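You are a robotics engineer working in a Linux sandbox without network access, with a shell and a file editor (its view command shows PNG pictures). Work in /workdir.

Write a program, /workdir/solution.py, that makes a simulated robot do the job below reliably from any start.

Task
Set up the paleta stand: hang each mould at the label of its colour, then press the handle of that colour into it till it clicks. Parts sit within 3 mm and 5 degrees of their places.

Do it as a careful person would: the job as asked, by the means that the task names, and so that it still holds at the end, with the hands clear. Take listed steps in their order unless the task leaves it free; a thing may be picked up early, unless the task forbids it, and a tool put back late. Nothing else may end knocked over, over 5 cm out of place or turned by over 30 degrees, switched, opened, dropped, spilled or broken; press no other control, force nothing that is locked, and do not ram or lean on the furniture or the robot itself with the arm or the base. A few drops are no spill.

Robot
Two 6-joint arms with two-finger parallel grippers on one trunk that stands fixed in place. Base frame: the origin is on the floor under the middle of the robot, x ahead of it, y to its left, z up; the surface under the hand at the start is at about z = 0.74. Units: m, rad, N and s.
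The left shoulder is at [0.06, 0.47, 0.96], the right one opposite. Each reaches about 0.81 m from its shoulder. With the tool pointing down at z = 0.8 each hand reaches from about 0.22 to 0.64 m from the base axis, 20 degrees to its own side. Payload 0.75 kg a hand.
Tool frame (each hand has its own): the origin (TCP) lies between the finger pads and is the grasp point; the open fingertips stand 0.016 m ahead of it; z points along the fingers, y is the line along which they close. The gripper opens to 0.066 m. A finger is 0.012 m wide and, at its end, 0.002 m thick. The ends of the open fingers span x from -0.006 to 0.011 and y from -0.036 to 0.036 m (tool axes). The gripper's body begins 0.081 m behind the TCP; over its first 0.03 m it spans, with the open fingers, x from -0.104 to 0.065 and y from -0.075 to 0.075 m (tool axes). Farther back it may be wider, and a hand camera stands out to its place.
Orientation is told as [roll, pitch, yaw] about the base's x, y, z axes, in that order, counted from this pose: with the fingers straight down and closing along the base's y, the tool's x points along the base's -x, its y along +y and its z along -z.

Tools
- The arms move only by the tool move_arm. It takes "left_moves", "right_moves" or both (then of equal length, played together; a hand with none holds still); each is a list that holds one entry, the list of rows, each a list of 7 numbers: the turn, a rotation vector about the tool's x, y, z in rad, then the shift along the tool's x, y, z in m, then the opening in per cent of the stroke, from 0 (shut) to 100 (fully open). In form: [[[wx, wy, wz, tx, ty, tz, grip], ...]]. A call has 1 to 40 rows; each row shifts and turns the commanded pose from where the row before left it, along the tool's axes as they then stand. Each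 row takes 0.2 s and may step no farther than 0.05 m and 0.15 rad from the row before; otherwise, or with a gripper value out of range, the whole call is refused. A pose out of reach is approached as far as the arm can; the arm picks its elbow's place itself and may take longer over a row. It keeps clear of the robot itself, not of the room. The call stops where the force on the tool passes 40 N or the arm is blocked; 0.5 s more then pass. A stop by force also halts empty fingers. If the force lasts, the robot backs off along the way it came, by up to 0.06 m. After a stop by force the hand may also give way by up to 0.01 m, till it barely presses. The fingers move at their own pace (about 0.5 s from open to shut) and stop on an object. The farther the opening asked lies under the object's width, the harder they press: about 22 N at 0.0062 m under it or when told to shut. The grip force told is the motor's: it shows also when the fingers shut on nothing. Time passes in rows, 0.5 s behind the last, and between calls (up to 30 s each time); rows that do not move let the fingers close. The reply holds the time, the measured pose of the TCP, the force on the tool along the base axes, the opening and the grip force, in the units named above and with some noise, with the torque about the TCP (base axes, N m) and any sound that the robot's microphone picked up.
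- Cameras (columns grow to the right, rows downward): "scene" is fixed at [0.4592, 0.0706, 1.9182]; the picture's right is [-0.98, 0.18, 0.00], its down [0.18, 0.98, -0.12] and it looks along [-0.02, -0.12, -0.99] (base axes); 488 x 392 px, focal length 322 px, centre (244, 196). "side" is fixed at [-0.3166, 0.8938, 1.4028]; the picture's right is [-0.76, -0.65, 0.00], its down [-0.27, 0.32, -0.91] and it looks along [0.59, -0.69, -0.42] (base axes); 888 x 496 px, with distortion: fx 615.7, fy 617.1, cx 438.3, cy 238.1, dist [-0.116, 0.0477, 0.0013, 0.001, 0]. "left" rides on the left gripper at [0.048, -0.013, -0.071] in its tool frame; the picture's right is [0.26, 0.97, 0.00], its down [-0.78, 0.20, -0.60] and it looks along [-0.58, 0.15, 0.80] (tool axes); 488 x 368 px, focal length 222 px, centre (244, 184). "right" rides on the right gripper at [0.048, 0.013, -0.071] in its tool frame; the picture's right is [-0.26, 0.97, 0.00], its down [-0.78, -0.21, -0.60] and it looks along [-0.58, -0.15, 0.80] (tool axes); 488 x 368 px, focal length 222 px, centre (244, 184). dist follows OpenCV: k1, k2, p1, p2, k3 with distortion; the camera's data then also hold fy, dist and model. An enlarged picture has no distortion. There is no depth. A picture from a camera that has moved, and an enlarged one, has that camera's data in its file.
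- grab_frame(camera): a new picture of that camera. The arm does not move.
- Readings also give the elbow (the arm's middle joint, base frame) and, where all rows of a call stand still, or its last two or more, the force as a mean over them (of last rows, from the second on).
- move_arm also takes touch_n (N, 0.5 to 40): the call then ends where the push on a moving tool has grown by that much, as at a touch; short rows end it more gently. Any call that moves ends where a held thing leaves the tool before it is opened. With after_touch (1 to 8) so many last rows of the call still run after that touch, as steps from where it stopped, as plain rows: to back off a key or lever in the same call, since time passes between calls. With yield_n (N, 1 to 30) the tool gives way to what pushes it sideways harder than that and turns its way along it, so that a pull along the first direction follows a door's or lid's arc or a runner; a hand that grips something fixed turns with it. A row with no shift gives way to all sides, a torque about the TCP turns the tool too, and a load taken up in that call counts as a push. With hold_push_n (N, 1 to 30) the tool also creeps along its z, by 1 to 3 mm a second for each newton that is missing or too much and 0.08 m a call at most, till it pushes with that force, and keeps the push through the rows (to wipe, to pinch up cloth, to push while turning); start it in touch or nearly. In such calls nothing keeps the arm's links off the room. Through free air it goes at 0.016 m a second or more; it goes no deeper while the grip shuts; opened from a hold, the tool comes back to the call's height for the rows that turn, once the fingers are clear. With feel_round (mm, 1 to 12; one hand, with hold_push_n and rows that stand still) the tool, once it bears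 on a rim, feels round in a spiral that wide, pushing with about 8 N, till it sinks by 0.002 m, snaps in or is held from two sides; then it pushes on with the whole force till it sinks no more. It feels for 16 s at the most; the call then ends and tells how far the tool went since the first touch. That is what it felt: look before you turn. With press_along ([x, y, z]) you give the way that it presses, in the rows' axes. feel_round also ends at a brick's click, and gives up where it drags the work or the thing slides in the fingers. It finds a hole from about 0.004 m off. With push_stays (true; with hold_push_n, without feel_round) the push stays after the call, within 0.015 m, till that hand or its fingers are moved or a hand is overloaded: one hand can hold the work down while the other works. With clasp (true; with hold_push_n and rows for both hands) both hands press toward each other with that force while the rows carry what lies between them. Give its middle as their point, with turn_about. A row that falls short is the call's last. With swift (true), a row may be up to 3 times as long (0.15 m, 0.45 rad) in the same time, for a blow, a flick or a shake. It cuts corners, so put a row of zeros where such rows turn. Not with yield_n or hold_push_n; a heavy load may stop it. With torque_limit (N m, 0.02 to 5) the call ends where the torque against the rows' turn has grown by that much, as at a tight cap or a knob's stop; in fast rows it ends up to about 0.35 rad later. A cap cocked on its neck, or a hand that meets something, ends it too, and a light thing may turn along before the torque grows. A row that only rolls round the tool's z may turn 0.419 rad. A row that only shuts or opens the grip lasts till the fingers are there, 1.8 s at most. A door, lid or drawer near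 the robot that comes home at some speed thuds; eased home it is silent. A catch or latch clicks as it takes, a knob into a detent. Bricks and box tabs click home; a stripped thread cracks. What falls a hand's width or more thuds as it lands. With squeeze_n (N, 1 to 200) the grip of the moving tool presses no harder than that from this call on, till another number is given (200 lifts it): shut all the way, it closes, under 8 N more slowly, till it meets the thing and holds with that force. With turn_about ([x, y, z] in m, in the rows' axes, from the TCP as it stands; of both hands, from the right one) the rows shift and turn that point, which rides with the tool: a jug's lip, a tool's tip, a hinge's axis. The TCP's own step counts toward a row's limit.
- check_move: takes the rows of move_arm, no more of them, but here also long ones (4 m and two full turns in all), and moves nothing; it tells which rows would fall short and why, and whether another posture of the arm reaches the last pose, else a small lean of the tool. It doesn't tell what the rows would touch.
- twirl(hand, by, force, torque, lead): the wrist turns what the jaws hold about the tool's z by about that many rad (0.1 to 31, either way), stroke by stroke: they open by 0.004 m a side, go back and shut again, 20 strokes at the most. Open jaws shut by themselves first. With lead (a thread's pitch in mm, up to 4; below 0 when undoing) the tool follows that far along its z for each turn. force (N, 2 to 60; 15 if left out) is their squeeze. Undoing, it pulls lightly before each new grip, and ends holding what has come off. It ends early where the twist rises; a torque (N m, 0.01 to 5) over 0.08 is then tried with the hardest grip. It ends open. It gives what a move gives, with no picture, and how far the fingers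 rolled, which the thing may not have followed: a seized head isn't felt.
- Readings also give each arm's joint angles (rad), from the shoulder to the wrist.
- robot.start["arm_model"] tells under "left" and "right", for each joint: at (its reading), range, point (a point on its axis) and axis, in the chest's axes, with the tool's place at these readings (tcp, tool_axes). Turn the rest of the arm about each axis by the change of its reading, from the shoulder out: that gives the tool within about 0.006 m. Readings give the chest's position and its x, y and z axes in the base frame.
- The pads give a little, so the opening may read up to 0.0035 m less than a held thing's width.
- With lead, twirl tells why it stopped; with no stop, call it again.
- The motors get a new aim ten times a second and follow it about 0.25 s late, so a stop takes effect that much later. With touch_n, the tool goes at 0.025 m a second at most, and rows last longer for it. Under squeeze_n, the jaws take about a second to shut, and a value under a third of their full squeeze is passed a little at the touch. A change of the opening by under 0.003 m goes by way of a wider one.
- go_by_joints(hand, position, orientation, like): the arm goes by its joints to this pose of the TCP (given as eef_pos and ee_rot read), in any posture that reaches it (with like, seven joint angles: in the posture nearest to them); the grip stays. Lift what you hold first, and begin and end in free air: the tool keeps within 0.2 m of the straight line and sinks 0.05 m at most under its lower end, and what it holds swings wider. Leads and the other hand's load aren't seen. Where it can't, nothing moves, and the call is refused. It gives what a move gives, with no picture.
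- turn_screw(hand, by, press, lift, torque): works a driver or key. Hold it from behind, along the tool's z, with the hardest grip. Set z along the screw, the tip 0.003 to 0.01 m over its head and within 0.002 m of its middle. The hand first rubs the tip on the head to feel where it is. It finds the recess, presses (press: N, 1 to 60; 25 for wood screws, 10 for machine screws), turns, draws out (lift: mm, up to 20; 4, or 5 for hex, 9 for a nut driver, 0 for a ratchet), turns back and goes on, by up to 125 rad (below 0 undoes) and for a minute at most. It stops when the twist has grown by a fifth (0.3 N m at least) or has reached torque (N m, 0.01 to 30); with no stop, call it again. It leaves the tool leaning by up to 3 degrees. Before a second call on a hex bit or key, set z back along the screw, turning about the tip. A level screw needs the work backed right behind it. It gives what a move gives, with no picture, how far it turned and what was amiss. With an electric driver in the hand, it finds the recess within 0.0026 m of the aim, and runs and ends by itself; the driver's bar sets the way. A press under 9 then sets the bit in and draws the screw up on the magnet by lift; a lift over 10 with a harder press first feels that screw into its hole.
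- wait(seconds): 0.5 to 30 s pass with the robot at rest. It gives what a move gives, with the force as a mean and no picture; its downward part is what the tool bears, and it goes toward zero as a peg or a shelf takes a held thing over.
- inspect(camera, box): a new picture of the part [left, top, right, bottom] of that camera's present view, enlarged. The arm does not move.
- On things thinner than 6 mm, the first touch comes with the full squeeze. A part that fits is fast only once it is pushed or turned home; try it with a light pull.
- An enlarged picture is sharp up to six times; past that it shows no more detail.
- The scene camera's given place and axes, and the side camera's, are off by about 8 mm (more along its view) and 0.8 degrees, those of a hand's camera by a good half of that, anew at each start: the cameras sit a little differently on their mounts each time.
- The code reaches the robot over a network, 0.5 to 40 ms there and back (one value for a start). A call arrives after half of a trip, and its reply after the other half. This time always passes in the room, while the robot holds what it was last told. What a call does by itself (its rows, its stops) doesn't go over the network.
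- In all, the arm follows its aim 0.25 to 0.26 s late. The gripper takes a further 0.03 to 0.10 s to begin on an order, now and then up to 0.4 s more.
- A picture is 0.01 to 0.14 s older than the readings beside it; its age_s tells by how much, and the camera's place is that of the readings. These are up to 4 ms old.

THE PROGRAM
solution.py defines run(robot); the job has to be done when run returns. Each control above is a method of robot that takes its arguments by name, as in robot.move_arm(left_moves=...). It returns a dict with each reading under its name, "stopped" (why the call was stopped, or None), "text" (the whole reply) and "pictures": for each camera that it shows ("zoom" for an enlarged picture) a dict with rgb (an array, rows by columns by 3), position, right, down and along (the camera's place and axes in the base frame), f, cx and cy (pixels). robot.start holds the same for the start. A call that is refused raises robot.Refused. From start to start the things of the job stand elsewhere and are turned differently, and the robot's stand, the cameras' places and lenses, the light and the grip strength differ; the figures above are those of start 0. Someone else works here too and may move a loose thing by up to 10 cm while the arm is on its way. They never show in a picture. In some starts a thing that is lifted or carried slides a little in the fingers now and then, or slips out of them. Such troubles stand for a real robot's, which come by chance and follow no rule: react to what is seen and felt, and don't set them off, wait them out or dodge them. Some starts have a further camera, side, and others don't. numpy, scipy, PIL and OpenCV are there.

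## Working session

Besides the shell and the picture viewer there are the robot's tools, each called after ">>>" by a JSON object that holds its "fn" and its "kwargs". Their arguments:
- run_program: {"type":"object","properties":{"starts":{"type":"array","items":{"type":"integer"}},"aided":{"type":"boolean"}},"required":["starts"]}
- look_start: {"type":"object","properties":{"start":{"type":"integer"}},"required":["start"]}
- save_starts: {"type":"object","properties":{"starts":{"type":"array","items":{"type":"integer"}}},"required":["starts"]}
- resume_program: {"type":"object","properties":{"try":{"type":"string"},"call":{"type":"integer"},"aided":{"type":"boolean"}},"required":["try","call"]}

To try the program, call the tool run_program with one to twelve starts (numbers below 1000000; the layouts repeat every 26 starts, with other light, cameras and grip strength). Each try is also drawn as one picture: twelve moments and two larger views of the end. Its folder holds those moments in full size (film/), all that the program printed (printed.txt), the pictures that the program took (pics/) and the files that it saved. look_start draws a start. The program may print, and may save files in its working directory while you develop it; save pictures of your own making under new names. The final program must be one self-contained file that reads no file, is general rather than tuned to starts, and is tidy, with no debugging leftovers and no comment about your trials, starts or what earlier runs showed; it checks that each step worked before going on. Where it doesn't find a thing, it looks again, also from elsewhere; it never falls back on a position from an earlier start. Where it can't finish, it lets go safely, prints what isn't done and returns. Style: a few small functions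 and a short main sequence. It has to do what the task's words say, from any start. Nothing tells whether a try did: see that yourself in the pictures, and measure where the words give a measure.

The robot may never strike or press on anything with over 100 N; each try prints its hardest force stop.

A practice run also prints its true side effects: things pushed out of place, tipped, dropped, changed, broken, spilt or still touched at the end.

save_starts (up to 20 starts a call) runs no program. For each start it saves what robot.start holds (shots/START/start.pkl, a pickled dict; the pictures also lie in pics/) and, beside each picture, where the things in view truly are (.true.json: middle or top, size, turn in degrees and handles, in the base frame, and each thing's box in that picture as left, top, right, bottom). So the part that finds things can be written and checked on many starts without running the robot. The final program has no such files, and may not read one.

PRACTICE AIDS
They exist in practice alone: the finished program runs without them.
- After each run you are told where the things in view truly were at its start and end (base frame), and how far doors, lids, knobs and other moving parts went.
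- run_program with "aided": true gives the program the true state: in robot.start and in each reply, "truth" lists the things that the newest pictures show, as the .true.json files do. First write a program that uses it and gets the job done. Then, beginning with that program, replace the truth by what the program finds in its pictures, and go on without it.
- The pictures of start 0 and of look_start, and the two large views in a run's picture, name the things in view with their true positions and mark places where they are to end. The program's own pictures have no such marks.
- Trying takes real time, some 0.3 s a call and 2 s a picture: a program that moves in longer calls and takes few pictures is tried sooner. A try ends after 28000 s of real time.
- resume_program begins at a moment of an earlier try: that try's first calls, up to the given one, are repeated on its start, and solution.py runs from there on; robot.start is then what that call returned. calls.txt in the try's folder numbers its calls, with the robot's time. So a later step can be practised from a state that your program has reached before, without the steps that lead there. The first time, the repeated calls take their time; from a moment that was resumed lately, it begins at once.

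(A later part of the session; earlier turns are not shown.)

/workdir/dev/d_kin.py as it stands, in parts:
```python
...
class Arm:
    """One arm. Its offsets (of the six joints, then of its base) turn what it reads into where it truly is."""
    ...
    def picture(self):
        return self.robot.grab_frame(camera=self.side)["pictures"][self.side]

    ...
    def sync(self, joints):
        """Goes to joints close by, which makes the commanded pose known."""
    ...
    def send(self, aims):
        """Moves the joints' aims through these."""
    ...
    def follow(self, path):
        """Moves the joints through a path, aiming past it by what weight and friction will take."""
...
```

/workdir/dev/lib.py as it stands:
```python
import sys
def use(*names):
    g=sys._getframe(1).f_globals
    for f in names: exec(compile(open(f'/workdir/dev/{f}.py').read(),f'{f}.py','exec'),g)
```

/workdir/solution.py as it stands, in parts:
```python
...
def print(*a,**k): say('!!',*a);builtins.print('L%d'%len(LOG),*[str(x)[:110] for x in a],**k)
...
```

```bash
cd /workdir/dev; cat c_fit.py f_world.py
```

```text
# ---------------------------------------------------------------- seeing

def ramp(value, low, high):
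    return np.clip((value - low) / (high - low), 0, 1)


class View:
    """A picture, its camera's pose, and the things (shape, pose) that may hide others in it."""

    def __init__(self, picture, pose=None, hiders=()):
        self.pose = camera_pose(picture) if pose is None else pose
        self.f, self.centre = picture["f"], np.array([picture["cx"], picture["cy"]]) - 0.5
        self.rgb = cv2.GaussianBlur(picture["rgb"].astype(np.float32) / 255, (0, 0), 0.7)
        self.size = np.array(self.rgb.shape[1::-1])
        self.hiders, self.masks = list(hiders), {}

    def mask(self, colour):
        """How much each pixel looks like that colour, from 0 to 1."""
        if colour not in self.masks:
            h, s, v = cv2.split(cv2.cvtColor(self.rgb, cv2.COLOR_RGB2HSV))

            def hue(middle, half, soft):
                return ramp(abs((h - middle + 180) % 360 - 180), half + soft, half)

            self.masks[colour] = {
                "green": lambda: hue(108, 22, 14) * ramp(s, 0.2, 0.35) * ramp(v, 0.06, 0.12),
                "pink": lambda: hue(336, 22, 14) * ramp(s, 0.12, 0.22) * ramp(v, 0.1, 0.18),
                "yellow": lambda: hue(51, 9, 5) * ramp(s + (h - 45) * 0.025, 0.5, 0.62) * ramp(s, 0.22, 0.32) * ramp(v, 0.12, 0.2),
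                "white": lambda: ramp(s, 0.3, 0.17) * ramp(v, 0.22, 0.34) * (1 - self.mask("teal")),
                "teal": lambda: hue(165, 30, 18) * ramp(s, 0.09, 0.16) * ramp(v, 0.1, 0.18),
                "black": lambda: ramp(v, 0.36, 0.24),
            }[colour]().astype(np.float32)
        return self.masks[colour]

    def project(self, points):
        local = apply(inv(self.pose), points)
        return local[..., :2] / np.maximum(local[..., 2:], 1e-4) * self.f + self.centre

    def inside(self, pixels, margin=2):
        return ((pixels > margin) & (pixels < self.size - 1 - margin)).all(-1)

    def on_level(self, pixels, z):
        """Where the rays through these pixels meet the level plane at height z."""
        local = (np.asarray(pixels, float) - self.centre) / self.f
        ray = local @ self.pose[:3, :2].T + self.pose[:3, 2]
        return self.pose[:3, 3] + ray * (z - self.pose[2, 3]) / ray[..., 2:]

    def hidden(self, points, grow=1 * MM):
        hidden, eye = np.zeros(len(points), bool), self.pose[:3, 3]
        rays = unit(points - eye)
        for shape, pose in self.hiders:
            near = norm(np.cross(rays, apply(pose, shape.centre) - eye), axis=1) < shape.radius + grow
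            if near.any():
                back = inv(pose)
                hidden[near] |= shape.first_hit(apply(back, eye), apply(back, points[near]), grow) < 0.995
        return hidden


def camera_pose(picture):
    return frame(*(picture[k] for k in ("right", "down", "along", "position")))


def sample(image, pixels):
    pixels = pixels.astype(np.float32)
    return cv2.remap(image, pixels[..., 0], pixels[..., 1], cv2.INTER_LINEAR, borderMode=cv2.BORDER_REPLICATE)


def visible_edges(view, shape, pose):
    """Which edge points show in the view, a sideways step from each, and which of them are silhouette."""
    eye = apply(inv(pose), view.pose[:3, 3])
    ray = unit(shape.points - eye)
    f1, f2 = (shape.n1 * ray).sum(1), (shape.n2 * ray).sum(1)
    rim = f1 * f2 < 0
    crease = (np.maximum(f1, f2) < -0.15) & (((shape.n1 * shape.n2).sum(1) < 0.3) | (shape.tag >= 0))
    index = np.flatnonzero(rim | crease)
    side = np.cross(ray[index], shape.tangent[index])
    slant = norm(side, axis=1)
    side = unit(side) * np.sign((side * shape.outward[index]).sum(1))[:, None]
    points = shape.points[index]
    world = apply(pose, points)
    keep = (shape.first_hit(eye, points, -0.3 * MM) > 1) & view.inside(view.project(world)) & (slant > 0.25)
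    keep[keep] = ~view.hidden(world[keep])
    index, side = index[keep], side[keep]
    outer = rim[index] & np.isinf(shape.first_hit(eye, points[keep] + side * 1.2 * MM))
    return index, side, outer, shape.weight[index] * slant[keep]


def edge_marks(view, pixels, normal, tints, reach):
    """The four plainest edges across each of these outline pixels: how far off, and how far to be trusted.

    An edge at which the pixel's own colour ends is trusted most.
    """
    steps = np.arange(-reach - 3, reach + 4)
    line = pixels[:, None] + normal[:, None] * steps[:, None]
    rgb = np.sqrt(sample(view.rgb, line) + 0.02)
    slope = norm(rgb[:, 2:] - rgb[:, :-2], axis=2)
    trust = np.full((len(pixels), len(steps) - 6), 0.5)
    for tint in set(tints) - {None}:
        own = sample(view.mask(tint), line[tints == tint])
        inner, outer = (own[:, :-6] + own[:, 1:-5]) / 2, (own[:, 5:-1] + own[:, 6:]) / 2
        trust[tints == tint] = np.maximum(inner - outer, 0.15 + 0.35 * inner if tint == "white" else 0.15 * inner)
    before, here, after = slope[:, 1:-3], slope[:, 2:-2], slope[:, 3:-1]
    trust *= (here >= before) * (here > after) * ramp(here, 0.015, 0.08) * view.inside(line[:, 3:-3], 1)
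    offsets = steps[3:-3] + 0.5 * (after - before) / np.maximum(2 * here - before - after, 1e-6)
    best = np.argsort(-trust * (0.3 + here) * np.exp(-(steps[3:-3] / reach) ** 2), axis=1)[:, :4]
    return np.clip(np.take_along_axis(offsets, best, 1), -reach, reach), np.take_along_axis(trust, best, 1)


def outline(view, shape, pose, colour, reach):
    """For each visible edge point: how a turn and shift of the shape move it sideways in the picture,
    the edges that lie near it there, its weight, and whether an edge has to show there."""
    index, side, outer, weight = visible_edges(view, shape, pose)
    if not len(index):
        return np.zeros((0, 6)), np.zeros((0, 4)), np.zeros((0, 4)), weight, outer
    points = apply(pose, shape.points[index])
    pixels, ahead, beside = (view.project(points + step @ pose[:3, :3].T * MM) for step in (0 * side, shape.tangent[index], side))
    normal = unit(ahead - pixels)[:, ::-1] * [1, -1]
    normal *= np.sign(((beside - pixels) * normal).sum(1))[:, None]
    due = outer | (shape.tag[index] >= 0)
    tints = np.where(due, np.array([tint for _, tint in shape.outlines] + [colour], object)[shape.tag[index]], None)
    local = apply(inv(view.pose), points)
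    pull = np.c_[normal, -(normal * local[:, :2]).sum(1) / local[:, 2]] * view.f / local[:, 2:] @ view.pose[:3, :3].T
    slope = np.c_[np.cross(points - apply(pose, shape.centre), pull), pull]
    return slope, *edge_marks(view, pixels, normal, tints, reach), weight, due


class Fit(collections.namedtuple("Fit", "pose doubt found due")):
    """A pose, the doubt that is left about it, how much of its outline was found, and how much should be visible."""

    def share(self):
        return self.found / (self.due + 1)


def fit(view, shape, colour, guess, doubt, starts=60):
    """Moves the shape onto its edges in the view, from many starts within the covariance doubt round the guess.

    A seventh unknown is how far blur has swollen the outline.
    """
    centre, stiff = shift(*shape.centre), block_diag(inv(doubt), 0.35 ** -2)
    scatter = np.random.default_rng(0).standard_normal((starts, 7)) @ np.linalg.cholesky(inv(stiff)).T
    middle = guess @ centre
    unsure = norm(np.std(scatter[:, :6], axis=0) * np.repeat([shape.radius / 2, 1], 3))
    reach = int(np.clip(2 * unsure * view.f / norm(middle[:3, 3] - view.pose[:3, 3]), 16, 45))
    for reach, count, blurs in ((reach, starts, (5, 3.5, 2.5, 1.7, 1.2)), (8, starts // 4, (3, 2, 1.4, 1)), (4, 1, (1.3, 1, 0.8))):
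        slope, offsets, trust, weight, due = outline(view, shape, middle @ inv(centre), colour, reach)
        slope, back, steps = np.c_[slope, due], np.r_[gap(middle, guess @ centre), 0], scatter[:max(count, 1)]
        size = np.sqrt(np.square(steps @ slope.T).sum(1) / (len(slope) + 1) + 1e-9)
        steps = steps * (np.linspace(0, 0.55 * reach, len(steps)) / size).clip(0, 4)[:, None]
        for blur in blurs:
            near = trust * np.exp(-0.5 * ((offsets - (steps @ slope.T)[..., None]) / blur) ** 2)
            target, best = (near ** 2 * offsets).sum(2) / ((near ** 2).sum(2) + 1e-12), near.max(2)
            weighed = slope.T * (best * weight)[:, None] / (1 + blur ** 2)
            left = inv(weighed @ slope + stiff)
            steps = (left @ (weighed @ target[..., None] + (stiff @ back)[:, None]))[..., 0]
        k = (best @ weight - 0.12 * (((steps - back) @ stiff) * (steps - back)).sum(1)).argmax()
        middle = nudged(middle, steps[k, :6])
    found = ((trust > 0.04) & (abs(offsets - (slope @ steps[k])[:, None]) < 1.5)).any(1)
    return Fit(middle @ inv(centre), left[k, :6, :6], weight @ (found & due), weight @ due)


# ---------------------------------------------------------------- the table and what is on it

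class Thing:
    """A shape with its colour and, once it has been seen, its pose."""

    def __init__(self, shape, colour=None, name=""):
        self.shape, self.colour, self.name = shape, colour, name
        self.pose = self.carrier = None
        self.seen_close, self.troubles = False, 0

    def middle(self):
        return self.pose @ shift(*self.shape.centre)

    def camera(self):
        return self.pose

    def motion(self, point):
        return lever(self.middle()[:3, 3], point)

    def correct(self, step):
        if self.pose is not None:
            self.pose = nudged(self.middle(), step) @ shift(*-self.shape.centre)


class World:
    """The arms, the scene camera and the things, with one covariance for all that is unsure about them."""

    def __init__(self, robot):
        self.robot, self.arms, self.chance = robot, [Arm(robot, side) for side in SHOULDER], np.random.default_rng(0)
        self.stand, self.holder = Thing(STAND, None, "stand"), Thing(HOLDER, None, "holder")
        self.board, self.leaflet = Thing(BOARD, None, "board"), Thing(LEAFLET, "white", "leaflet")
        self.moulds = {colour: Thing(MOULD, colour, f"{colour} mould") for colour in COLOURS}
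        self.handles = {colour: Thing(HANDLE, colour, f"{colour} handle") for colour in COLOURS}
        self.parts = [*self.moulds.values(), *self.handles.values()]
        self.things = [self.leaflet, self.stand, self.holder, self.board, *self.parts]
        self.task, self.overview = self.stand, None
        self.eye = Thing(Shape([block(-1, 1, -1, 1, -1, 1)]))
        owners = [*self.arms, self.eye, *self.things]
        ends = np.cumsum([0] + [9 if owner in self.arms else 6 for owner in owners])
        self.span = {owner: slice(a, b) for owner, a, b in zip(owners, ends, ends[1:])}
        self.doubt = np.zeros((ends[-1], ends[-1]))
        for arm in self.arms:
            self.loosen(arm, np.diag(np.r_[rad([1, 1.2, 1.2, 2.5, 2.5, 2.5]), [3 * MM] * 3] ** 2))
        self.eye.pose = camera_pose(robot.start["pictures"]["scene"])
        self.loosen(self.eye, spread(0.6, (6, 6, 14), self.eye.pose))
        self.set_table(0.3, -0.62)

    def set_table(self, front, right):
        """Takes the table's edges; a wall may stand at its right end and a loaded table at its left."""
        self.front, self.right, self.left = front, right, right + TABLE_LENGTH
        top = TABLE / MM
        self.fixed = [(Shape([solid], spacing=1), np.eye(4)) for solid in (
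            block(0, 1200, -900, 900, 600, top - 2), block(-300, 187, -630, 630, 700, 835),
            block(-60, 165, 365, 575, 830, 850), block(-60, 165, -575, -365, 830, 850),
            block(-20, 135, 400, 540, 830, 1010), block(-20, 135, -540, -400, 830, 1010),
            block(-220, -90, -60, 60, 830, 2000), block(-500, 1200, -1000, right / MM - 15, 0, 2000),
            block(200, 1200, self.left / MM + 20, 1200, 600, top + 55))]

    def on_table(self, points, margin):
        x, y = points[..., 0], points[..., 1]
        return (x > self.front + margin) & (y > self.right + margin) & (y < self.left - margin)

    def placed(self, but=None):
        """Shapes and poses of the things that stand somewhere, all but one."""
        return [(t.shape, t.pose) for t in self.things if t is not but and t.pose is not None]

    def obstacles(self, but=None):
        return self.fixed + self.placed(but)

    def seat(self, part):
        """Where a part belongs: a mould in its slot, a handle on its mould."""
        mould = self.moulds[part.colour]
        return mould.pose if part is not mould and mould.carrier else self.stand.pose @ SEATS[part.colour]

    def riders(self, thing):
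        return [part for part in self.parts if part.carrier is thing]

    def fasten(self, part):
        """Takes a part to be in its seat, so that it goes wherever the stand goes."""
        part.carrier = self.stand
        self.place(part, self.stand.pose @ SEATS[part.colour], spread(0.6, (0.5, 0.5, 0.3), self.stand.pose), self.stand)

    def loosen(self, owner, doubt):
        """Adds to the doubt about an arm or a thing, and about all that this thing carries."""
        effect = np.eye(len(self.doubt))[:, self.span[owner]]
        for rider in self.riders(owner):
            effect[self.span[rider]] = owner.motion(rider.middle()[:3, 3])
        self.doubt += effect @ doubt @ effect.T

    def place(self, thing, pose, doubt, by=None):
        """Gives a thing a new pose, which has that doubt of its own and shares the doubt of what it is placed by."""
        thing.pose = pose
        mixing = np.eye(len(self.doubt))
        mixing[self.span[thing]] = 0
        if by is not None:
            mixing[self.span[thing], self.span[by]] = by.motion(thing.middle()[:3, 3])
        self.doubt = mixing @ self.doubt @ mixing.T
        self.doubt[self.span[thing], self.span[thing]] += doubt
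        for rider in self.riders(thing):
            self.fasten(rider)

    def forget(self, thing):
        for lost in (thing, *self.riders(thing)):
            lost.pose, lost.seen_close = None, False
        thing.carrier = None

    def relation(self, eye, thing):
        """How all that is unsure shifts a thing as one camera sees it."""
        rows = np.zeros((6, len(self.doubt)))
        rows[:, self.span[thing]], rows[:, self.span[eye]] = np.eye(6), -eye.motion(thing.middle()[:3, 3])
        return rows

    def aim_view(self, view, eye, but=None):
        """Puts the view at its camera's place, with all that may hide a thing from it."""
        view.pose, view.hiders = eye.camera(), self.placed(but)
        for arm in self.arms if eye is self.eye else [eye]:
            view.hiders += arm.fingers(arm.tool()) + (arm.body() if eye is self.eye else [])
            if arm.load not in (None, but):
                view.hiders.append((arm.load.shape, arm.tool() @ arm.grip))

    def compare(self, eye, view, thing, starts=60):
        """Fits a thing in a view, as far from its pose as the doubts allow."""
        self.aim_view(view, eye, thing)
        rows = self.relation(eye, thing)
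        return fit(view, thing.shape, thing.colour, thing.pose, rows @ self.doubt @ rows.T, starts)

    def accept(self, eye, thing, found):
        """Takes a fit as true: the cameras and the things share out the error as their doubts say."""
        rows, seen = self.relation(eye, thing), inv(eye.camera()) @ found.pose
        doubt = rows @ self.doubt @ rows.T
        gain = self.doubt @ rows.T @ inv(doubt)
        step = gain @ gap(thing.middle(), found.pose @ shift(*thing.shape.centre))
        self.doubt -= gain @ (doubt - found.doubt) @ gain.T
        for owner, span in self.span.items():
            owner.correct(step[span])
        thing.pose = eye.camera() @ seen
```

```bash
cd /workdir/dev; cat g_survey.py g_find.py show.py
```

```text
def overview(robot):
    """The scene camera's picture, with the table in it put together from enlarged pictures."""
    picture = robot.grab_frame(camera="scene")["pictures"]["scene"]
    view = View(picture)
    times = int(np.clip(round(norm(view.pose[:3, 3] - [0.45, 0, TABLE]) / view.f / MM), 2, 4))
    grid = np.array([[x, y, TABLE] for x in np.arange(0.24, 0.75, 0.02) for y in np.arange(-0.62, 0.5, 0.02)])
    pixels, tile = view.project(grid), view.size / times
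    rgb = cv2.resize(picture["rgb"], None, fx=times, fy=times, interpolation=cv2.INTER_CUBIC)
    for corner in np.unique(pixels[view.inside(pixels)] // tile, axis=0) * tile:
        box = np.r_[corner, np.minimum(corner + tile, view.size)].tolist()
        zoom = robot.inspect(camera="scene", box=box)["pictures"]["zoom"]
        scale = times * view.f / zoom["f"]
        to_whole = np.c_[np.eye(2) * scale, (view.centre + 0.5) * times - 0.5 - View(zoom).centre * scale]
        back = cv2.warpAffine(rgb, to_whole, zoom["rgb"].shape[1::-1], flags=cv2.WARP_INVERSE_MAP)
        evened = (zoom["rgb"] * np.median((back + 1.0) / (zoom["rgb"] + 1.0), axis=(0, 1))).clip(0, 255).astype(np.uint8)
        cv2.warpAffine(evened, to_whole, rgb.shape[1::-1], rgb, cv2.INTER_LINEAR, cv2.BORDER_TRANSPARENT)
    return {**picture, "rgb": rgb, **{key: picture[key] * times for key in ("f", "cx", "cy")}}


def table_edges(view):
    """Where the table's front edge and its right end lie."""
    xs, ys = np.arange(0.15, 0.8, 0.005), np.arange(-0.9, 0.75, 0.005)
    pixels = view.project(np.stack(np.broadcast_arrays(xs[:, None], ys, TABLE), -1))
    rgb, seen = sample(view.rgb, pixels) + 0.03, view.inside(pixels)
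    warmth = np.median((rgb[..., 0] - rgb[..., 2])[:, abs(ys + 0.1) < 0.45], axis=1)
    front = xs[(warmth > 0.7 * np.percentile(warmth, 75)).argmax()]
    change = np.minimum(norm(np.log(rgb[:, 4:] / rgb[:, :-4]), axis=2), 0.25) * seen[:, 4:] * seen[:, :-4]
    steps, span = change[xs > front].sum(0) / (seen[xs > front, 2:-2].sum(0) + 10), round(TABLE_LENGTH / 0.005)
    return front, ys[2 + (steps[:-span] + steps[span:]).argmax()]


# ---------------------------------------------------------------- finding things

def upright(height, axis=X, degrees=0):
    return shift(0, 0, TABLE + height * MM) @ turn(axis * rad(degrees))


STANCES = {
    STAND: [upright(0)], HOLDER: [upright(0)], BOARD: [upright(0)], LEAFLET: [upright(0, X, 63)],
    MOULD: [shift(0, 0, 0.008) @ lying(MOULD, X, 90), *RESTS[MOULD], upright(95), upright(0, X, 180)],
    HANDLE: [*RESTS[HANDLE], lying(HANDLE, X, 90),
             upright(85.5), upright(66), upright(66, X, 15), upright(66, Y, 15)],
}
STANCE_DOUBT = {shape: spread((0.05, 0.05, 5), (10, 10, 0.2)) for shape in (STAND, HOLDER, BOARD)}
STANCE_DOUBT.update({LEAFLET: spread(3, (15, 15, 3)), MOULD: spread((4, 4, 6), (6, 6, 4)), HANDLE: spread(8, (6, 6, 5))})


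def paint(canvas, view, points, value, warp=lambda pixels: pixels):
    if (apply(inv(view.pose), points)[:, 2] > 0).any():
        pixels = warp(view.project(points)).clip(-4000, 4000)
        cv2.fillConvexPoly(canvas, cv2.convexHull((pixels * 16).astype(np.int32)), value, shift=4)


def evidence(world, view, thing, colour):
    """For each pixel: up to 1 where a colour shows that nothing else explains, -1 where it is plainly absent."""
    unsure = 0.85 * np.max([view.mask(other) for other in COLOURS], 0) * (colour == "teal") - 1
    for shape, pose in view.hiders:
        for solid in shape.solids:
            if apply(pose, solid)[:, 2].max() > TABLE + 0.015:
                paint(unsure, view, apply(pose, solid), -0.15)
    explained = np.zeros(unsure.shape, np.uint8)
    others = [(t, t.pose) for t in world.things if thing not in (t, t.carrier) and t.pose is not None]
    for other, pose in others + [(arm.load, arm.tool() @ arm.grip) for arm in world.arms if arm.load]:
        alike = other.colour == colour or other is world.leaflet or (other is world.stand and colour == "white")
        for points in other.shape.solids if alike else [p for p, tint in other.shape.outlines if tint == colour]:
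            paint(explained, view, apply(pose, points), 1)
    return np.where(cv2.dilate(explained, np.ones((5, 5))), np.float32(-0.15), np.maximum(2 * view.mask(colour) - 1, unsure))


def patches(world, view, image, radius, count=6):
    """The places over the table round which the most evidence lies, at most one within that radius."""
    xs, ys = np.arange(world.front, 0.95, 0.002), np.arange(world.right, world.left - 0.04, 0.002)
    points = np.stack(np.broadcast_arrays(xs[:, None], ys, TABLE + 0.03), -1)
    pixels = view.project(points)
    density = cv2.GaussianBlur(sample(image, pixels).clip(0) * view.inside(pixels), (0, 0), 0.3 * radius / 0.002)
    spots, least = [], max(0.01, 0.05 * density.max())
    while density.max() > least and len(spots) < count:
        spots.append(points.reshape(-1, 3)[density.argmax()])
        density[norm(points - spots[-1], axis=2) < 0.9 * radius] = 0
    return spots


def layers(world, thing, colour):
    """The faces and solids of a thing that show a colour (1), and those that may hide it (0), in painting order."""
    faces = [(points, 1) for points, tint in thing.shape.outlines if tint == colour]
    if not faces:
        return [(solid, 1) for solid in thing.shape.solids]
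    above = [(solid, 0) for solid in thing.shape.solids if solid[:, 2].max() > faces[0][0][0, 2] + MM]
    riders = [(apply(SEATS[part.colour], solid), 1) for part in world.riders(thing) if part.colour == colour
              for solid in part.shape.solids if solid[:, 2].min() > -0.03]
    return faces + above + riders


def stencil(view, painted, pose, warp):
    """Where a thing in this pose shows a colour (1), with a fringe in which it should not (below 0)."""
    canvas = np.zeros((69, 69), np.float32)
    for points, value in painted:
        paint(canvas, view, apply(pose, points), value, warp)
    return 1.4 * canvas - 0.4 * cv2.dilate(canvas, np.ones((5, 5)))


def candidates(world, view, thing, count=12):
    """The poses, among all its stances and turns, in which a thing's colours best match the picture."""
    shape, ranked = thing.shape, []
    colours = [thing.colour] if thing.colour else [tint for _, tint in shape.outlines if tint not in (None, "white")]
    images = {colour: evidence(world, view, thing, colour) for colour in colours}
    for spot in patches(world, view, np.max(list(images.values()), 0), shape.radius):
        middle = view.project(spot)
        scale = 28 * norm(spot - view.pose[:3, 3]) / view.f / shape.radius
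        warp = np.c_[np.eye(2) * scale, 54 - middle * scale]
        crops = {colour: cv2.warpAffine(cv2.blur(image, (int(1 / scale) + 1,) * 2), warp, (109, 109), borderValue=-0.15)
                 for colour, image in images.items()}
        for stance in STANCES[shape]:
            found = []
            for angle in rad(np.arange(0, 360, 7.5)):
                pose = turn(Z * angle) @ stance
                centre = apply(pose, shape.centre)
                pose = shift(*view.on_level(middle, centre[2]) - centre) @ pose
                scores = sum(cv2.matchTemplate(crop, stencil(
                    view, layers(world, thing, colour), pose, lambda pixels: (pixels - middle) * scale + 34), cv2.TM_CCORR)
                    for colour, crop in crops.items())
                _, score, _, corner = cv2.minMaxLoc(scores)
                there = view.on_level(middle + (np.array(corner) - 20) / scale, centre[2])
                found.append((score, shift(*there - apply(pose, shape.centre)) @ pose))
            ranked += [f for k, f in enumerate(found) if f[0] > max(found[k - 1][0], found[(k + 1) % len(found)][0], 0)]
    return [pose for _, pose in sorted(ranked, key=lambda item: -item[0])[:count]]


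def merit(world, thing, found):
    """Counts outline that was found, less what is missing and how far a part would float or be sunk."""
    astray = 0
    if thing.shape in PART_POINTS:
        points = apply(found.pose, PART_POINTS[thing.shape])
        clear = distance(points, [item for item in world.obstacles() if item[0] not in PART_POINTS])
        stick = (PART_POINTS[thing.shape][:, 2] < -6 * MM) & (thing.shape is HANDLE)
        astray = max(clear.min(), -clear[~stick].min(), TABLE - points[:, 2].min(), 2 * MM)
    return found.found - 0.8 * (found.due - found.found) - astray / MM


def detect(world, eye, view, thing):
    """Looks for a thing all over a view. Gives the best fit's merit, the fit and the stance that it started from."""
    def attempt(stance, starts):
        world.place(thing, stance, STANCE_DOUBT[thing.shape])
        found = world.compare(eye, view, thing, starts)
        thing.correct(gap(thing.middle(), found.pose @ shift(*thing.shape.centre)) * [0, 0, 1, 1, 1, 0])
        return merit(world, thing, found), found, thing.pose

    doubt, poses = world.doubt.copy(), [t.pose for t in world.things]
    world.aim_view(view, eye, thing)
    tries = sorted((attempt(stance, 24) for stance in candidates(world, view, thing)), key=lambda t: -t[0])
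    tries += [attempt(stance, 60) for _, _, stance in tries[:2]]
    world.doubt = doubt
    for other, pose in zip(world.things, poses):
        other.pose = pose
    return max(tries, key=lambda t: t[0], default=(-np.inf, None, None))


def locate(world, eye, view, thing):
    """Confirms a thing's pose in a view, or finds the thing anew, or forgets a pose that is plainly wrong.

    Tells whether the thing was seen.
    """
    here = None if thing.pose is None else world.compare(eye, view, thing)
    if here is None or (here.share() < 0.85 and here.due > 20):
        mark, found, stance = detect(world, eye, view, thing)
        if mark > (10 if here is None else max(merit(world, thing, here), 0) + 15) and found.share() > 0.62:
            thing.carrier, thing.seen_close = None, False
            world.place(thing, stance, STANCE_DOUBT[thing.shape])
            here = found
    if here is not None and here.share() > 0.5 and here.found > 12:
        world.accept(eye, thing, here)
        return True
    if here is not None and here.share() < 0.4 and here.due > 30:
        world.forget(thing)
    return False
from lib import use
use('a_geom','b_shapes','c_fit','d_kin','dbg')
def shape_of(n): return {'stand':STAND,'holder':HOLDER,'board':BOARD,'leaflet':LEAFLET}.get(n) or (MOULD if 'mould' in n else HANDLE)
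def loadlog(run):
    return pickle.load(open(sorted(glob.glob(f'/workdir/runs/*{run}/log.pkl'))[-1],'rb'))
def picture(r): return {**r['pic'],'rgb':cv2.imdecode(r['pic']['rgb'],1)}
def overlay(r,k=1.3,gam=.8,plain=False):
    v=View(picture(r),r['cam']);items=[(shape_of(n),p) for n,p in r['poses'].items() if p is not None];k=k*488/v.size[0]
    if r['load']: items.append((shape_of(r['load']),r['tool']@r['grip']))
    fing=[(s,r['tool']@shift(0,k_*r['opening']/2,0)) for s,k_ in zip(FINGERS,(1,-1))] if r['side'] else []
    im=(np.clip(v.rgb,0,1)**gam*255).astype('u1');im=cv2.resize(im,None,fx=k,fy=k,interpolation=cv2.INTER_CUBIC)
    for it in [] if plain else items:
        v.hiders=fing+[o for o in items if o is not it]
        idx,side,outer,w=visible_edges(v,*it)
        if not len(idx):continue
        u=(v.project(apply(it[1],it[0].points[idx]))+.5)*k-.5
        for p,o in zip(u,outer): cv2.circle(im,(int(p[0]*16),int(p[1]*16)),12,(255,0,0) if o else (0,80,255),-1,cv2.LINE_AA,4)
    return im[:int(368*k*v.size[0]/488+.5)]
if __name__=='__main__':
    L=loadlog(sys.argv[1]);ids=sys.argv[2:]
    k=2 if len(ids)<=2 else 1.3 if len(ids)<=6 else 1
    mont([overlay(L[int(i.strip('p'))],k,plain='p' in i) for i in ids],2 if len(ids) in(2,4) else min(len(ids),3 if len(ids)<=9 else 4),'/workdir/tmp/a.png',ids)
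```

```bash
cd /workdir; ls; ls runs | tail -5; ls runs/019*; grep -v "^     mv" runs/019_start0/log.txt | cut -c1-170 | head -90
```

```text
dev
pics
runs
shots
solution.py
start0
tmp
016_start51
017_start0
018_start0
019_start0
999
calls.txt
film
film.png
log.pkl
log.txt
pics
printed.txt
solution.py
L0 SURVEY [le 125/127 m124] [st 442/508 m390] [ho 242/263 m225] [bo 333/340 m328] [gm 89/91 m86] [pm 92/95 m85] [ym 93/93 m89] [wm 74/91 m56] [gh 117/121 m111] [ph 122/12
L1 l t0 d [ 1.4 -0.5 -1.9  1.6  0.1  1. ] st:146/165 gm:127/128 ym:108/111  0.1s
L2 r t0 d [ 1.7 -1.2 -2.4 -4.   7.8  3.6] st:208/215 ho:135/149 yh:84/121 wh:77/78  0.2s
## peek
L3 l t42 d [ 0.1  0.4 -0.1 -0.9  2.4 -0.1] bo:198/198 pm:88/89 wm:72/72 E[-3.  0.  1.] tilt 91/90 0.1s
  examined pm pm:88/89
## peek
L4 r t50 d [-0.3  0.2  0.4 -3.5 -7.5 -1.7] ho:60/68 gh:121/127 E[-2. -0.  2.] tilt 105/105 0.1s
  examined gh gh:123/126
## peek
L5 r t52 d [-0.   0.5 -0.5  0.3 -1.9 -2.2] ho:73/86 ph:123/125 E[-3.  0. -1.] tilt 106/105 0.1s
  examined ph ph:122/124
## peek
L6 r t55 d [ 0.  -0.3  0.2 -0.1  0.7  1.1] st:56/62 ho:141/156 gh:52/67 yh:54/108 wh:16/27 E[ 1.  1. 12.] tilt 107/105 0.1s
  examined yh yh:54/108 [yh 119/128 m109]
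## pick gm l-3 w56 p29^ [525.1 239.3 766.5]
L7 l t66 d [-0.3  0.9 -1.2 -5.  -1.1 -2.2] bo:38/53 pm:118/119 ym:40/42 wm:108/112 gm:69/71 E[-3.  1.  1.] tilt 89/90 0.1s
L8 l t68 d [-0.1  0.2 -0.2 -1.  -0.2  0.1] bo:40/54 pm:36/41 ym:64/80 wm:78/88 gm:81/93 E[-3.  1.  1.] tilt 89/90 0.1s
L9 l t69 d [ 0.  -0.  -0.  -0.3  0.   0.3] bo:26/40 ym:19/25 wm:39/49 gm:75/84 E[-3.  1.  1.] tilt 90/90 0.1s
L10 l t70 d [ 0.  -0.   0.   0.   0.1 -0. ] bo:14/29 wm:29/38 gm:81/85 E[-3.  1.  1.] tilt 90/90 0.1s
L11 l t73 d [-0.2 -0.1  0.1 -0.1 -0.1  0.2] bo:47/47 pm:21/21 ym:45/53 wm:76/78 load:96/101 d[-0.1 -1.9 -0.2 -0.2  0.   0.2] E[-3.  1.  1.] tilt 90/90 rel[ 1. -0.  1.] 0.
## hang
L12 l t80 d [ 0.1 -0.2  0.1  0.8  0.7 -1.2] bo:92/92 ym:32/32 st:84/84 load:89/101 d[ 0.5 -0.8  0.   0.1  0.1 -0.3] E[-2.  1. -0.] tilt 1/1 rel[ 1. -0. -0.] 0.1s
L13 l t81 d [ 0.1 -0.1 -0.1 -0.6 -0.1  1.3] bo:46/48 ym:24/24 st:142/151 load:86/101 d[ 0.1 -0.9  0.   0.   0.  -0.2] E[-4.  2.  1.] tilt 0/2 rel[-0.  1.  1.] 0.1s
L14 l t84 d [ 0.1  0.   0.1  0.2  0.2 -0.1] bo:42/44 ym:24/24 st:150/158 load:88/101 d[ 0.3 -0.6  0.   0.   0.1 -0.1] E[-3.  2.  1.] tilt 1/3 rel[0. 0. 1.] 0.1s
L15 l t88 d [ 0.  -0.   0.   0.2 -0.2  0.2] bo:45/46 ym:23/24 st:144/153 load:87/101 d[ 0.  -0.3  0.   0.   0.  -0.1] E[-4.  1.  1.] tilt 0/2 rel[-0.  0.  1.] 0.1s
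L16 l t88 d [-0.  -0.   0.   0.  -0.1 -0.2] bo:44/44 ym:25/25 st:122/126 load:85/101 d[ 0.  -0.2  0.   0.  -0.  -0. ] E[-4.  2.  1.] tilt 0/2 rel[-1.  1.  1.] 0.1s
L17 l t90 d [ 0.   0.   0.   0.   0.1 -0.1] bo:29/37 st:111/113 load:87/101 d[-0.   0.  -0.   0.   0.  -0.1] E[-4.  2.  1.] tilt 0/2 rel[-0.  1.  1.] 0.1s
## let_go
L18 l t94 d [ 0.1  0.  -0.   0.5  0.  -0.7] st:187/190 bo:43/44 ym:23/23 gm:74/85 E[-2.  1. -1.] tilt 0/0 0.1s
## pick pm l-5 w56 p45^ [483.1 376.8 767.1]
L19 l t102 d [-0.1  0.   0.2 -0.7  0.1 -0.1] bo:79/80 wm:42/47 pm:76/79 E[-3.  1.  2.] tilt 90/90 0.1s
L20 l t104 d [-0.  -0.2  0.3 -0.7  0.7  0.4] bo:41/50 wm:85/92 pm:110/114 E[-3.  1.  1.] tilt 90/90 0.1s
L21 l t105 d [ 0.1  0.1 -0.2 -0.6 -0.1 -1.2] bo:29/37 wm:35/43 pm:89/94 E[-4.  1.  0.] tilt 90/90 0.1s
L22 l t106 d [ 0.  -0.   0.   0.2  0.2 -0.1] bo:30/35 wm:15/20 pm:90/98 E[-4.  1.  0.] tilt 90/90 0.1s
L23 l t108 d [ 0.  -0.1  0.   0.4 -0.   0.6] bo:34/34 wm:51/51 load:101/115 d[ 0.3 -0.   0.1 -0.6  0.1  0.4] E[-4.  0.  1.] tilt 90/90 rel[-0. -1.  1.] 0.1s
## hang
!! it found no way there; nothing moved
## recover
L24 SURVEY le:125/127 st:424/473 ho:235/252 bo:241/243 gm:91/103 ym:37/38 wm:58/62 gh:113/122 ph:121/128 yh:90/131 [yh 88/108 m70] wh:66/66
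## hang
!! it found no way there; nothing moved
## recover
L25 SURVEY le:125/127 st:427/473 ho:234/255 bo:245/245 gm:95/103 ym:38/38 wm:60/63 gh:116/122 ph:121/128 yh:89/108 [yh 90/108 m74] wh:66/66
## hang
!! it found no way there; nothing moved
## recover
L26 SURVEY le:125/127 st:429/473 ho:234/255 bo:243/243 gm:95/103 ym:37/40 wm:60/64 gh:117/122 ph:121/128 yh:89/108 [yh 90/108 m74] wh:66/66
## lay_down
L27 l t126 d [-0.2  0.1  0.1  1.1 -1.1 -0.8] st:60/66 gm:25/31 ym:34/35 load:95/108 d[-0.9 -0.6 -0.6 -0.4 -0.1  0.2] E[-1.  1. -1.] tilt 85/84 rel[ 3.  1. -1.] 0.3s
L28 l t129 d [-0.4  0.1 -0.2 -0.5  1.4  2.9] st:111/127 bo:16/25 load:94/115 d[ 0.1  0.2  0.1 -0.4  0.1  0.1] E[-2.  3.  2.] tilt 84/83 rel[1. 2. 2.] 0.1s
L29 l t130 d [ 0.  -0.1  0.  -0.1  0.1 -0.6] st:117/135 bo:18/24 load:99/115 d[ 0.3  0.   0.1 -0.2  0.   0.1] E[-3.  2.  2.] tilt 84/83 rel[-0.  1.  2.] 0.1s
L30 l t131 d [0. 0. 0. 0. 0. 0.] st:118/162 bo:16/22 load:93/115 d[ 0.3  0.   0.1 -0.1  0.   0. ] E[-4.  2.  1.] tilt 84/83 rel[-0.  1.  1.] 0.1s
## let_go
L31 l t134 d [ 0.3  0.1 -0.  -0.   0.7 -2.3] st:159/198 bo:9/33 gm:32/36 ym:20/33 pm:109/113 E[-3.  2. -2.] tilt 84/84 0.2s
## peek
L32 r t143 d [ 0.9  0.   0.2 -2.   2.1 -1.1] st:102/106 ho:154/161 yh:67/114 E[ 0. -0. 10.] tilt 107/105 0.1s
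  examined yh yh:67/114 [yh 116/129 m103]
## pick ym l-4 w56 p59^ [547.5 170.3 765.3]
L33 l t155 d [-0.3 -0.3 -0.2 -1.1 -2.3  2.8] st:29/29 bo:168/186 gm:27/40 wm:115/127 ym:106/111 E[-2.  1.  0.] tilt 90/90 0.2s
L34 l t156 d [-0.1  0.  -0.   0.4 -0.2  0.3] st:27/30 bo:112/125 wm:40/48 ym:92/103 E[-2.  1.  0.] tilt 90/90 0.1s
L35 l t158 d [-0.  -0.   0.   0.2 -0.1 -0. ] st:16/23 bo:68/81 wm:17/24 ym:99/101 E[-2.  1.  0.] tilt 90/90 0.1s
L36 l t159 d [ 0.  -0.  -0.   0.1  0.1 -0.1] bo:53/65 ym:95/101 E[-3.  1.  1.] tilt 90/90 0.1s
L37 l t161 d [ 0.   0.1 -0.  -0.4 -0.1 -0. ] bo:38/42 wm:32/39 load:103/114 d[-0.7 -0.3 -0.4 -0.2 -0.1  0.2] E[-3.  0.  1.] tilt 90/90 rel[ 0. -0.  0.] 0.1s
## lay_down
L38 l t165 d [ 0.1 -0.   0.2  0.5  0.7 -1.2] st:55/58 bo:88/104 pm:87/94 yh:102/113 load:109/114 d[-0.3 -0.  -0.2 -0.1  0.1 -0.1] E[-3.  2.  1.] tilt 84/84 rel[0. 1. 1.] 
L39 l t166 d [-0.1 -0.  -0.   0.1 -1.   0.5] st:102/143 pm:44/46 load:109/115 d[ 0.  -0.2 -0.  -0.   0.  -0. ] E[-3.  0.  1.] tilt 84/84 rel[-0. -0.  1.] 0.1s
L40 l t167 d [-0.1  0.1  0.  -0.3 -0.5 -0.2] st:109/158 pm:42/44 load:109/115 d[ 0.  -0.1  0.   0.   0.  -0.1] E[-4.  0.  1.] tilt 84/84 rel[-0. -0.  0.] 0.2s
L41 l t168 d [0. 0. 0. 0. 0. 0.] st:114/159 pm:26/27 load:105/115 d[-0.1  0.  -0.1  0.  -0.  -0. ] E[-4.  0.  1.] tilt 84/84 rel[-1. -0.  1.] 0.1s
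## let_go
L42 l t172 d [ 0.3  0.2 -0.2 -1.1  0.5  0.4] st:274/294 gm:30/34 pm:44/47 ym:112/120 E[-5.  0.  0.] tilt 83/84 0.2s
## peek
L43 l t175 d [-0.2 -0.   0.   2.2  0.5  0.6] st:154/167 bo:71/90 gm:14/26 pm:80/94 ym:90/90 E[-4.  1. -0.] tilt 83/84 0.2s
  examined ym ym:90/90
## pick ym r-0 w56 p59^ [378.4 -49.2 752.7]
L44 r t187 d [ 0.2  0.  -0.   0.9  1.9  2.1] st:385/431 bo:42/53 pm:50/54 ym:108/126 [ym 120/126 m113] E[-3.  0. -0.] tilt 83/84 1.7s
L45 r t190 d [ 0.2  0.2  0.2 -1.7  0.9  0.1] st:289/322 pm:20/21 wh:63/63 ym:117/120 E[-4.  1.  1.] tilt 83/84 0.2s
L46 r t191 d [-0.   0.  -0.  -0.2 -0.2 -0.2] st:168/223 wh:52/56 ym:116/118 E[-4.  1.  1.] tilt 83/84 0.2s
L47 r t192 d [ 0.  -0.   0.1  0.2  0.1 -0.1] st:152/199 wh:40/43 ym:109/116 E[-4.  1.  2.] tilt 83/84 0.2s
L48 r t195 d [ 0.1  0.1 -0.1 -0.1  0.3  0.6] st:234/269 pm:30/30 load:109/115 d[ 0.7  0.1  0.5 -1.   0.1 -0.6] E[-4.  2.  1.] tilt 83/84 rel[-1.  1.  1.] 0.1s
## hang
L49 r t201 d [ 0.3  0.3 -0.1  1.7 -1.2  0.7] pm:57/65 wh:73/74 st:164/165 load:93/115 d[-0.   0.5  0.4 -0.8 -0.  -0.3] E[-0.  0.  3.] tilt 1/1 rel[ 3. -0.  2.] 0.1s
L50 r t203 d [ 0.1  0.   0.1 -0.7  0.7 -0.6] ho:25/27 ph:57/61 st:159/160 load:103/115 d[ 0.1  0.  -0.1 -0.4 -0.  -0.3] E[-2.  1.  2.] tilt 0/1 rel[1. 0. 2.] 0.1s
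L51 r t205 d [-0.   0.  -0.   0.3 -0.5 -0.6] ho:28/29 ph:52/56 st:156/157 load:100/115 d[-0.2  0.1 -0.1 -0.3 -0.1 -0.1] E[-1.  1.  2.] tilt 0/0 rel[2. 0. 1.] 0.2s
L52 r t207 d [-0.   0.1  0.  -0.1  0.2 -0.9] ho:30/34 gm:19/22 st:124/126 load:86/95 d[-0.2 -0.1  0.1 -0.2 -0.  -0.1] E[-2.  0.  0.] tilt 0/1 rel[ 1. -0. -0.] 0.2s
L53 r t208 d [-0.  -0.   0.   0.1  0.   0.2] ho:29/32 gm:16/21 st:122/123 load:85/95 d[-0.1  0.1  0.1 -0.1 -0.  -0. ] E[-2.  0.  0.] tilt 0/1 rel[ 1.  0. -0.] 0.2s
## let_go
L54 r t212 d [-0.   0.   0.1 -0.1  0.5  0.6] st:174/178 ho:22/23 gm:35/47 ym:82/83 E[-2. -0.  0.] tilt 0/0 0.2s
## pick wm l-7 w56 p37^> [505.3 308.1 765.6]
L55 l t225 d [ 0.1 -0.2  0.1 -0.3  0.4  1.2] bo:133/133 wm:73/74 E[-2.  1.  1.] tilt 90/90 0.1s
```

```bash
cd /workdir/dev; cat lib.py par.sh pl1.py; cat > e8.py <<'EOF'

import time
def run(robot):
    t0=time.time()
    arm=Arm(robot,'left');r=Arm(robot,'right')
    P={"left": np.array([0.7, -1.0, 2.05, 0, 2.0, 0]), "right": np.array([-0.7, -1.0, 2.05, 0, 2.0, 0])}
    for a in (arm,r):
        a.sync(a.joints + [0, -0.15, 0.08, 0, 0.07, 0]);a.follow([a.joints + [0, -0.3, 0.2, 0, 0.1, 0], P[a.side]])
    print('t',round(time.time()-t0,1))
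    qs=[[-.2,-.3,1.7,.3,1.0,.5],[-.4,-.1,1.6,-.5,-.8,-.5],[-.1,-.4,1.8,1.2,.7,1.5],[-.5,-.2,1.7,2.2,-.6,-1.0],[-.2,-.3,1.6,-1.,.6,2.],[-.2,-.3,1.6,1.,-.5,-2.],[-.3,-.2,1.6,-2.,.5,2.]]
    for q in qs:
        q=np.array(q);t=time.time()
        try: arm.follow([q])
        except Trouble as e: print(e)
        print(np.round(arm.joints-q,2),round(time.time()-t,1),arm.reply['time_s'])
        if abs(arm.joints-q).max()>.3: arm.sync(arm.joints)
    for i in range(3):
        t=time.time();arm.picture();a=time.time()-t;t=time.time();arm.send([arm.aim]);print(round(a,2),round(time.time()-t,2))
    print(time.strftime('%X',time.gmtime(t0)),time.strftime('%X'))
EOF
cat a_geom.py b_shapes.py c_fit.py d_kin.py e8.py > ../solution.py
```

```text
import sys
def use(*names):
    g=sys._getframe(1).f_globals
    for f in names: exec(compile(open(f'/workdir/dev/{f}.py').read(),f'{f}.py','exec'),g)
#!/bin/bash
# par.sh script args... : splits args over two processes
export OMP_NUM_THREADS=1 OPENBLAS_NUM_THREADS=1
s=$1; shift; a=("$@"); h=$(( (${#a[@]}+1)/2 ))
python3 $s "${a[@]:0:$h}" > /workdir/tmp/o1 2>&1 & python3 $s "${a[@]:$h}" > /workdir/tmp/o2 2>&1; wait; cat /workdir/tmp/o1 /workdir/tmp/o2
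from lib import use
use('a_geom','b_shapes','c_fit','d_kin','e_plan','f_world','truth','dbg')
class Rb: pass
def mkworld(s):
    rb=Rb();rb.start=pickle.load(open(f'/workdir/shots/{s}/start.pkl','rb'));w=World(rb);P=pickle.load(open(f'/workdir/tmp/det{s}.pkl','rb'))
    w.set_table(*P['table'])
    for t in w.things: t.pose=P[t.name]
    return w
def desc(G,wd): 
    return 'w%d p%d'%(wd*1000,np.degrees(np.arccos(np.clip(-G[2,2],-1,1))))+('^' if G[2,0]>0 else 'v')
if __name__=='__main__':
  for s in map(int,sys.argv[1:]):
    w=mkworld(s);out=[];t0=time.time()
    for grp in (w.moulds,w.handles):
        for c in ('pink','yellow','green','white'):
            p=grp[c];o=c[0].upper() if grp is w.handles else c[0]
            for k in range(4):
                m,a,G,wd,pl,_=plan(w,p)
                if not np.isfinite(m): o+=' FAIL';break
                o+=' %s%.0f %s'%(a.side[0],m,desc(G,wd))
                if pl is None:break
                p.pose=pl;o+=' >'
            p.pose=w.seat(p);out.append(o)
    print(s,'%.0fs'%(time.time()-t0),' | '.join(out),flush=True)
```

>>> {"fn": "run_program", "kwargs": {"starts": [0,1], "aided": true}}

```text
start 0: the program ran to its end; ended at 41 s after 17 calls; force stops 0; side effects: none; picture: runs/020_start0/film.png
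truly, at the start (base frame, m): paleta stand middle [0.503, -0.073, 0.779], turned -107.0 degrees; green paleta mould middle [0.528, 0.238, 0.765], turned -73.0 degrees; pink paleta mould middle [0.486, 0.376, 0.765], turned -73.0 degrees; yellow paleta mould middle [0.55, 0.169, 0.765], turned -73.0 degrees; white paleta mould middle [0.507, 0.307, 0.765], turned -73.0 degrees; green paleta handle middle [0.367, -0.535, 0.758], turned 112.0 degrees; pink paleta handle middle [0.652, -0.406, 0.758], turned -71.0 degrees; yellow paleta handle middle [0.405, -0.293, 0.758], turned -31.0 degrees; white paleta handle middle [0.521, -0.351, 0.816], turned -85.0 degrees; handle holder middle [0.485, -0.4, 0.78], turned -85.0 degrees; mould board middle [0.518, 0.273, 0.748], turned -73.0 degrees
truly, at the end (base frame, m): paleta stand middle [0.503, -0.073, 0.779], turned -107.0 degrees; green paleta mould middle [0.528, 0.238, 0.765], turned -73.0 degrees; pink paleta mould middle [0.486, 0.376, 0.765], turned -73.0 degrees; yellow paleta mould middle [0.55, 0.169, 0.765], turned -73.0 degrees; white paleta mould middle [0.507, 0.307, 0.765], turned -73.0 degrees; green paleta handle middle [0.367, -0.535, 0.758], turned 112.0 degrees; pink paleta handle middle [0.652, -0.406, 0.758], turned -71.0 degrees; yellow paleta handle middle [0.405, -0.293, 0.758], turned -31.0 degrees; white paleta handle middle [0.521, -0.351, 0.816], turned -85.0 degrees
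t 7.6
[ 0.01  0.    0.   -0.01 -0.    0.01] 2.8 10.9
[ 0.    0.    0.01  0.01  0.   -0.01] 4.0 14.9
[-0.   -0.01  0.    0.01 -0.   -0.01] 6.2 21.0
[-0.   -0.01  0.01  0.    0.01  0.  ] 4.6 24.9
[ 0.   -0.01  0.   -0.   -0.   -0.  ] 4.1 29.1
[-0.    0.   -0.    0.01  0.01 -0.01] 5.5 33.8
[-0.   -0.    0.01  0.01 -0.01 -0.01] 4.6 38.5
2.68 0.72
0.77 0.78
0.72 0.86
01:27:05 01:27:51

start 1: the program ran to its end; ended at 42 s after 17 calls; force stops 0; side effects: none; picture: runs/020_start1/film.png
truly, at the start (base frame, m): paleta stand middle [0.49, -0.039, 0.779], turned -78.0 degrees; green paleta mould middle [0.464, 0.244, 0.765], turned -92.0 degrees; pink paleta mould middle [0.47, 0.388, 0.765], turned -92.0 degrees; yellow paleta mould middle [0.461, 0.173, 0.765], turned -92.0 degrees; white paleta mould middle [0.467, 0.316, 0.765], turned -92.0 degrees; green paleta handle middle [0.375, -0.425, 0.796], turned 113.0 degrees; pink paleta handle middle [0.585, -0.328, 0.758], turned -34.0 degrees; yellow paleta handle middle [0.324, -0.287, 0.758], turned 9.0 degrees; white paleta handle middle [0.494, -0.306, 0.816], turned -88.0 degrees; mould board middle [0.465, 0.28, 0.748], turned -92.0 degrees; handle holder middle [0.456, -0.352, 0.78], turned -88.0 degrees; paleta leaflet middle [0.731, -0.007, 0.873], turned -89.0 degrees
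truly, at the end (base frame, m): paleta stand middle [0.49, -0.039, 0.779], turned -78.0 degrees; green paleta mould middle [0.464, 0.244, 0.765], turned -92.0 degrees; pink paleta mould middle [0.47, 0.388, 0.765], turned -92.0 degrees; yellow paleta mould middle [0.461, 0.173, 0.765], turned -92.0 degrees; white paleta mould middle [0.467, 0.316, 0.765], turned -92.0 degrees; green paleta handle middle [0.375, -0.425, 0.796], turned 113.0 degrees; pink paleta handle middle [0.585, -0.328, 0.758], turned -34.0 degrees; yellow paleta handle middle [0.324, -0.287, 0.758], turned 9.0 degrees; white paleta handle middle [0.494, -0.306, 0.816], turned -88.0 degrees
t 9.6
[ 0.01 -0.    0.   -0.   -0.    0.01] 3.4 11.6
[-0. -0.  0.  0.  0.  0.] 5.2 15.5
[ 0.   -0.02  0.01 -0.   -0.01  0.  ] 5.7 21.7
[ 0.   -0.01  0.01  0.01 -0.   -0.  ] 3.9 25.7
[-0.   -0.01  0.01 -0.   -0.01  0.  ] 3.5 29.7
[ 0.   -0.01  0.   -0.    0.    0.  ] 5.8 34.4
[-0.   -0.   -0.   -0.01 -0.01  0.  ] 5.5 39.2
2.51 0.89
0.85 0.72
0.74 0.92
01:27:04 01:27:53
```

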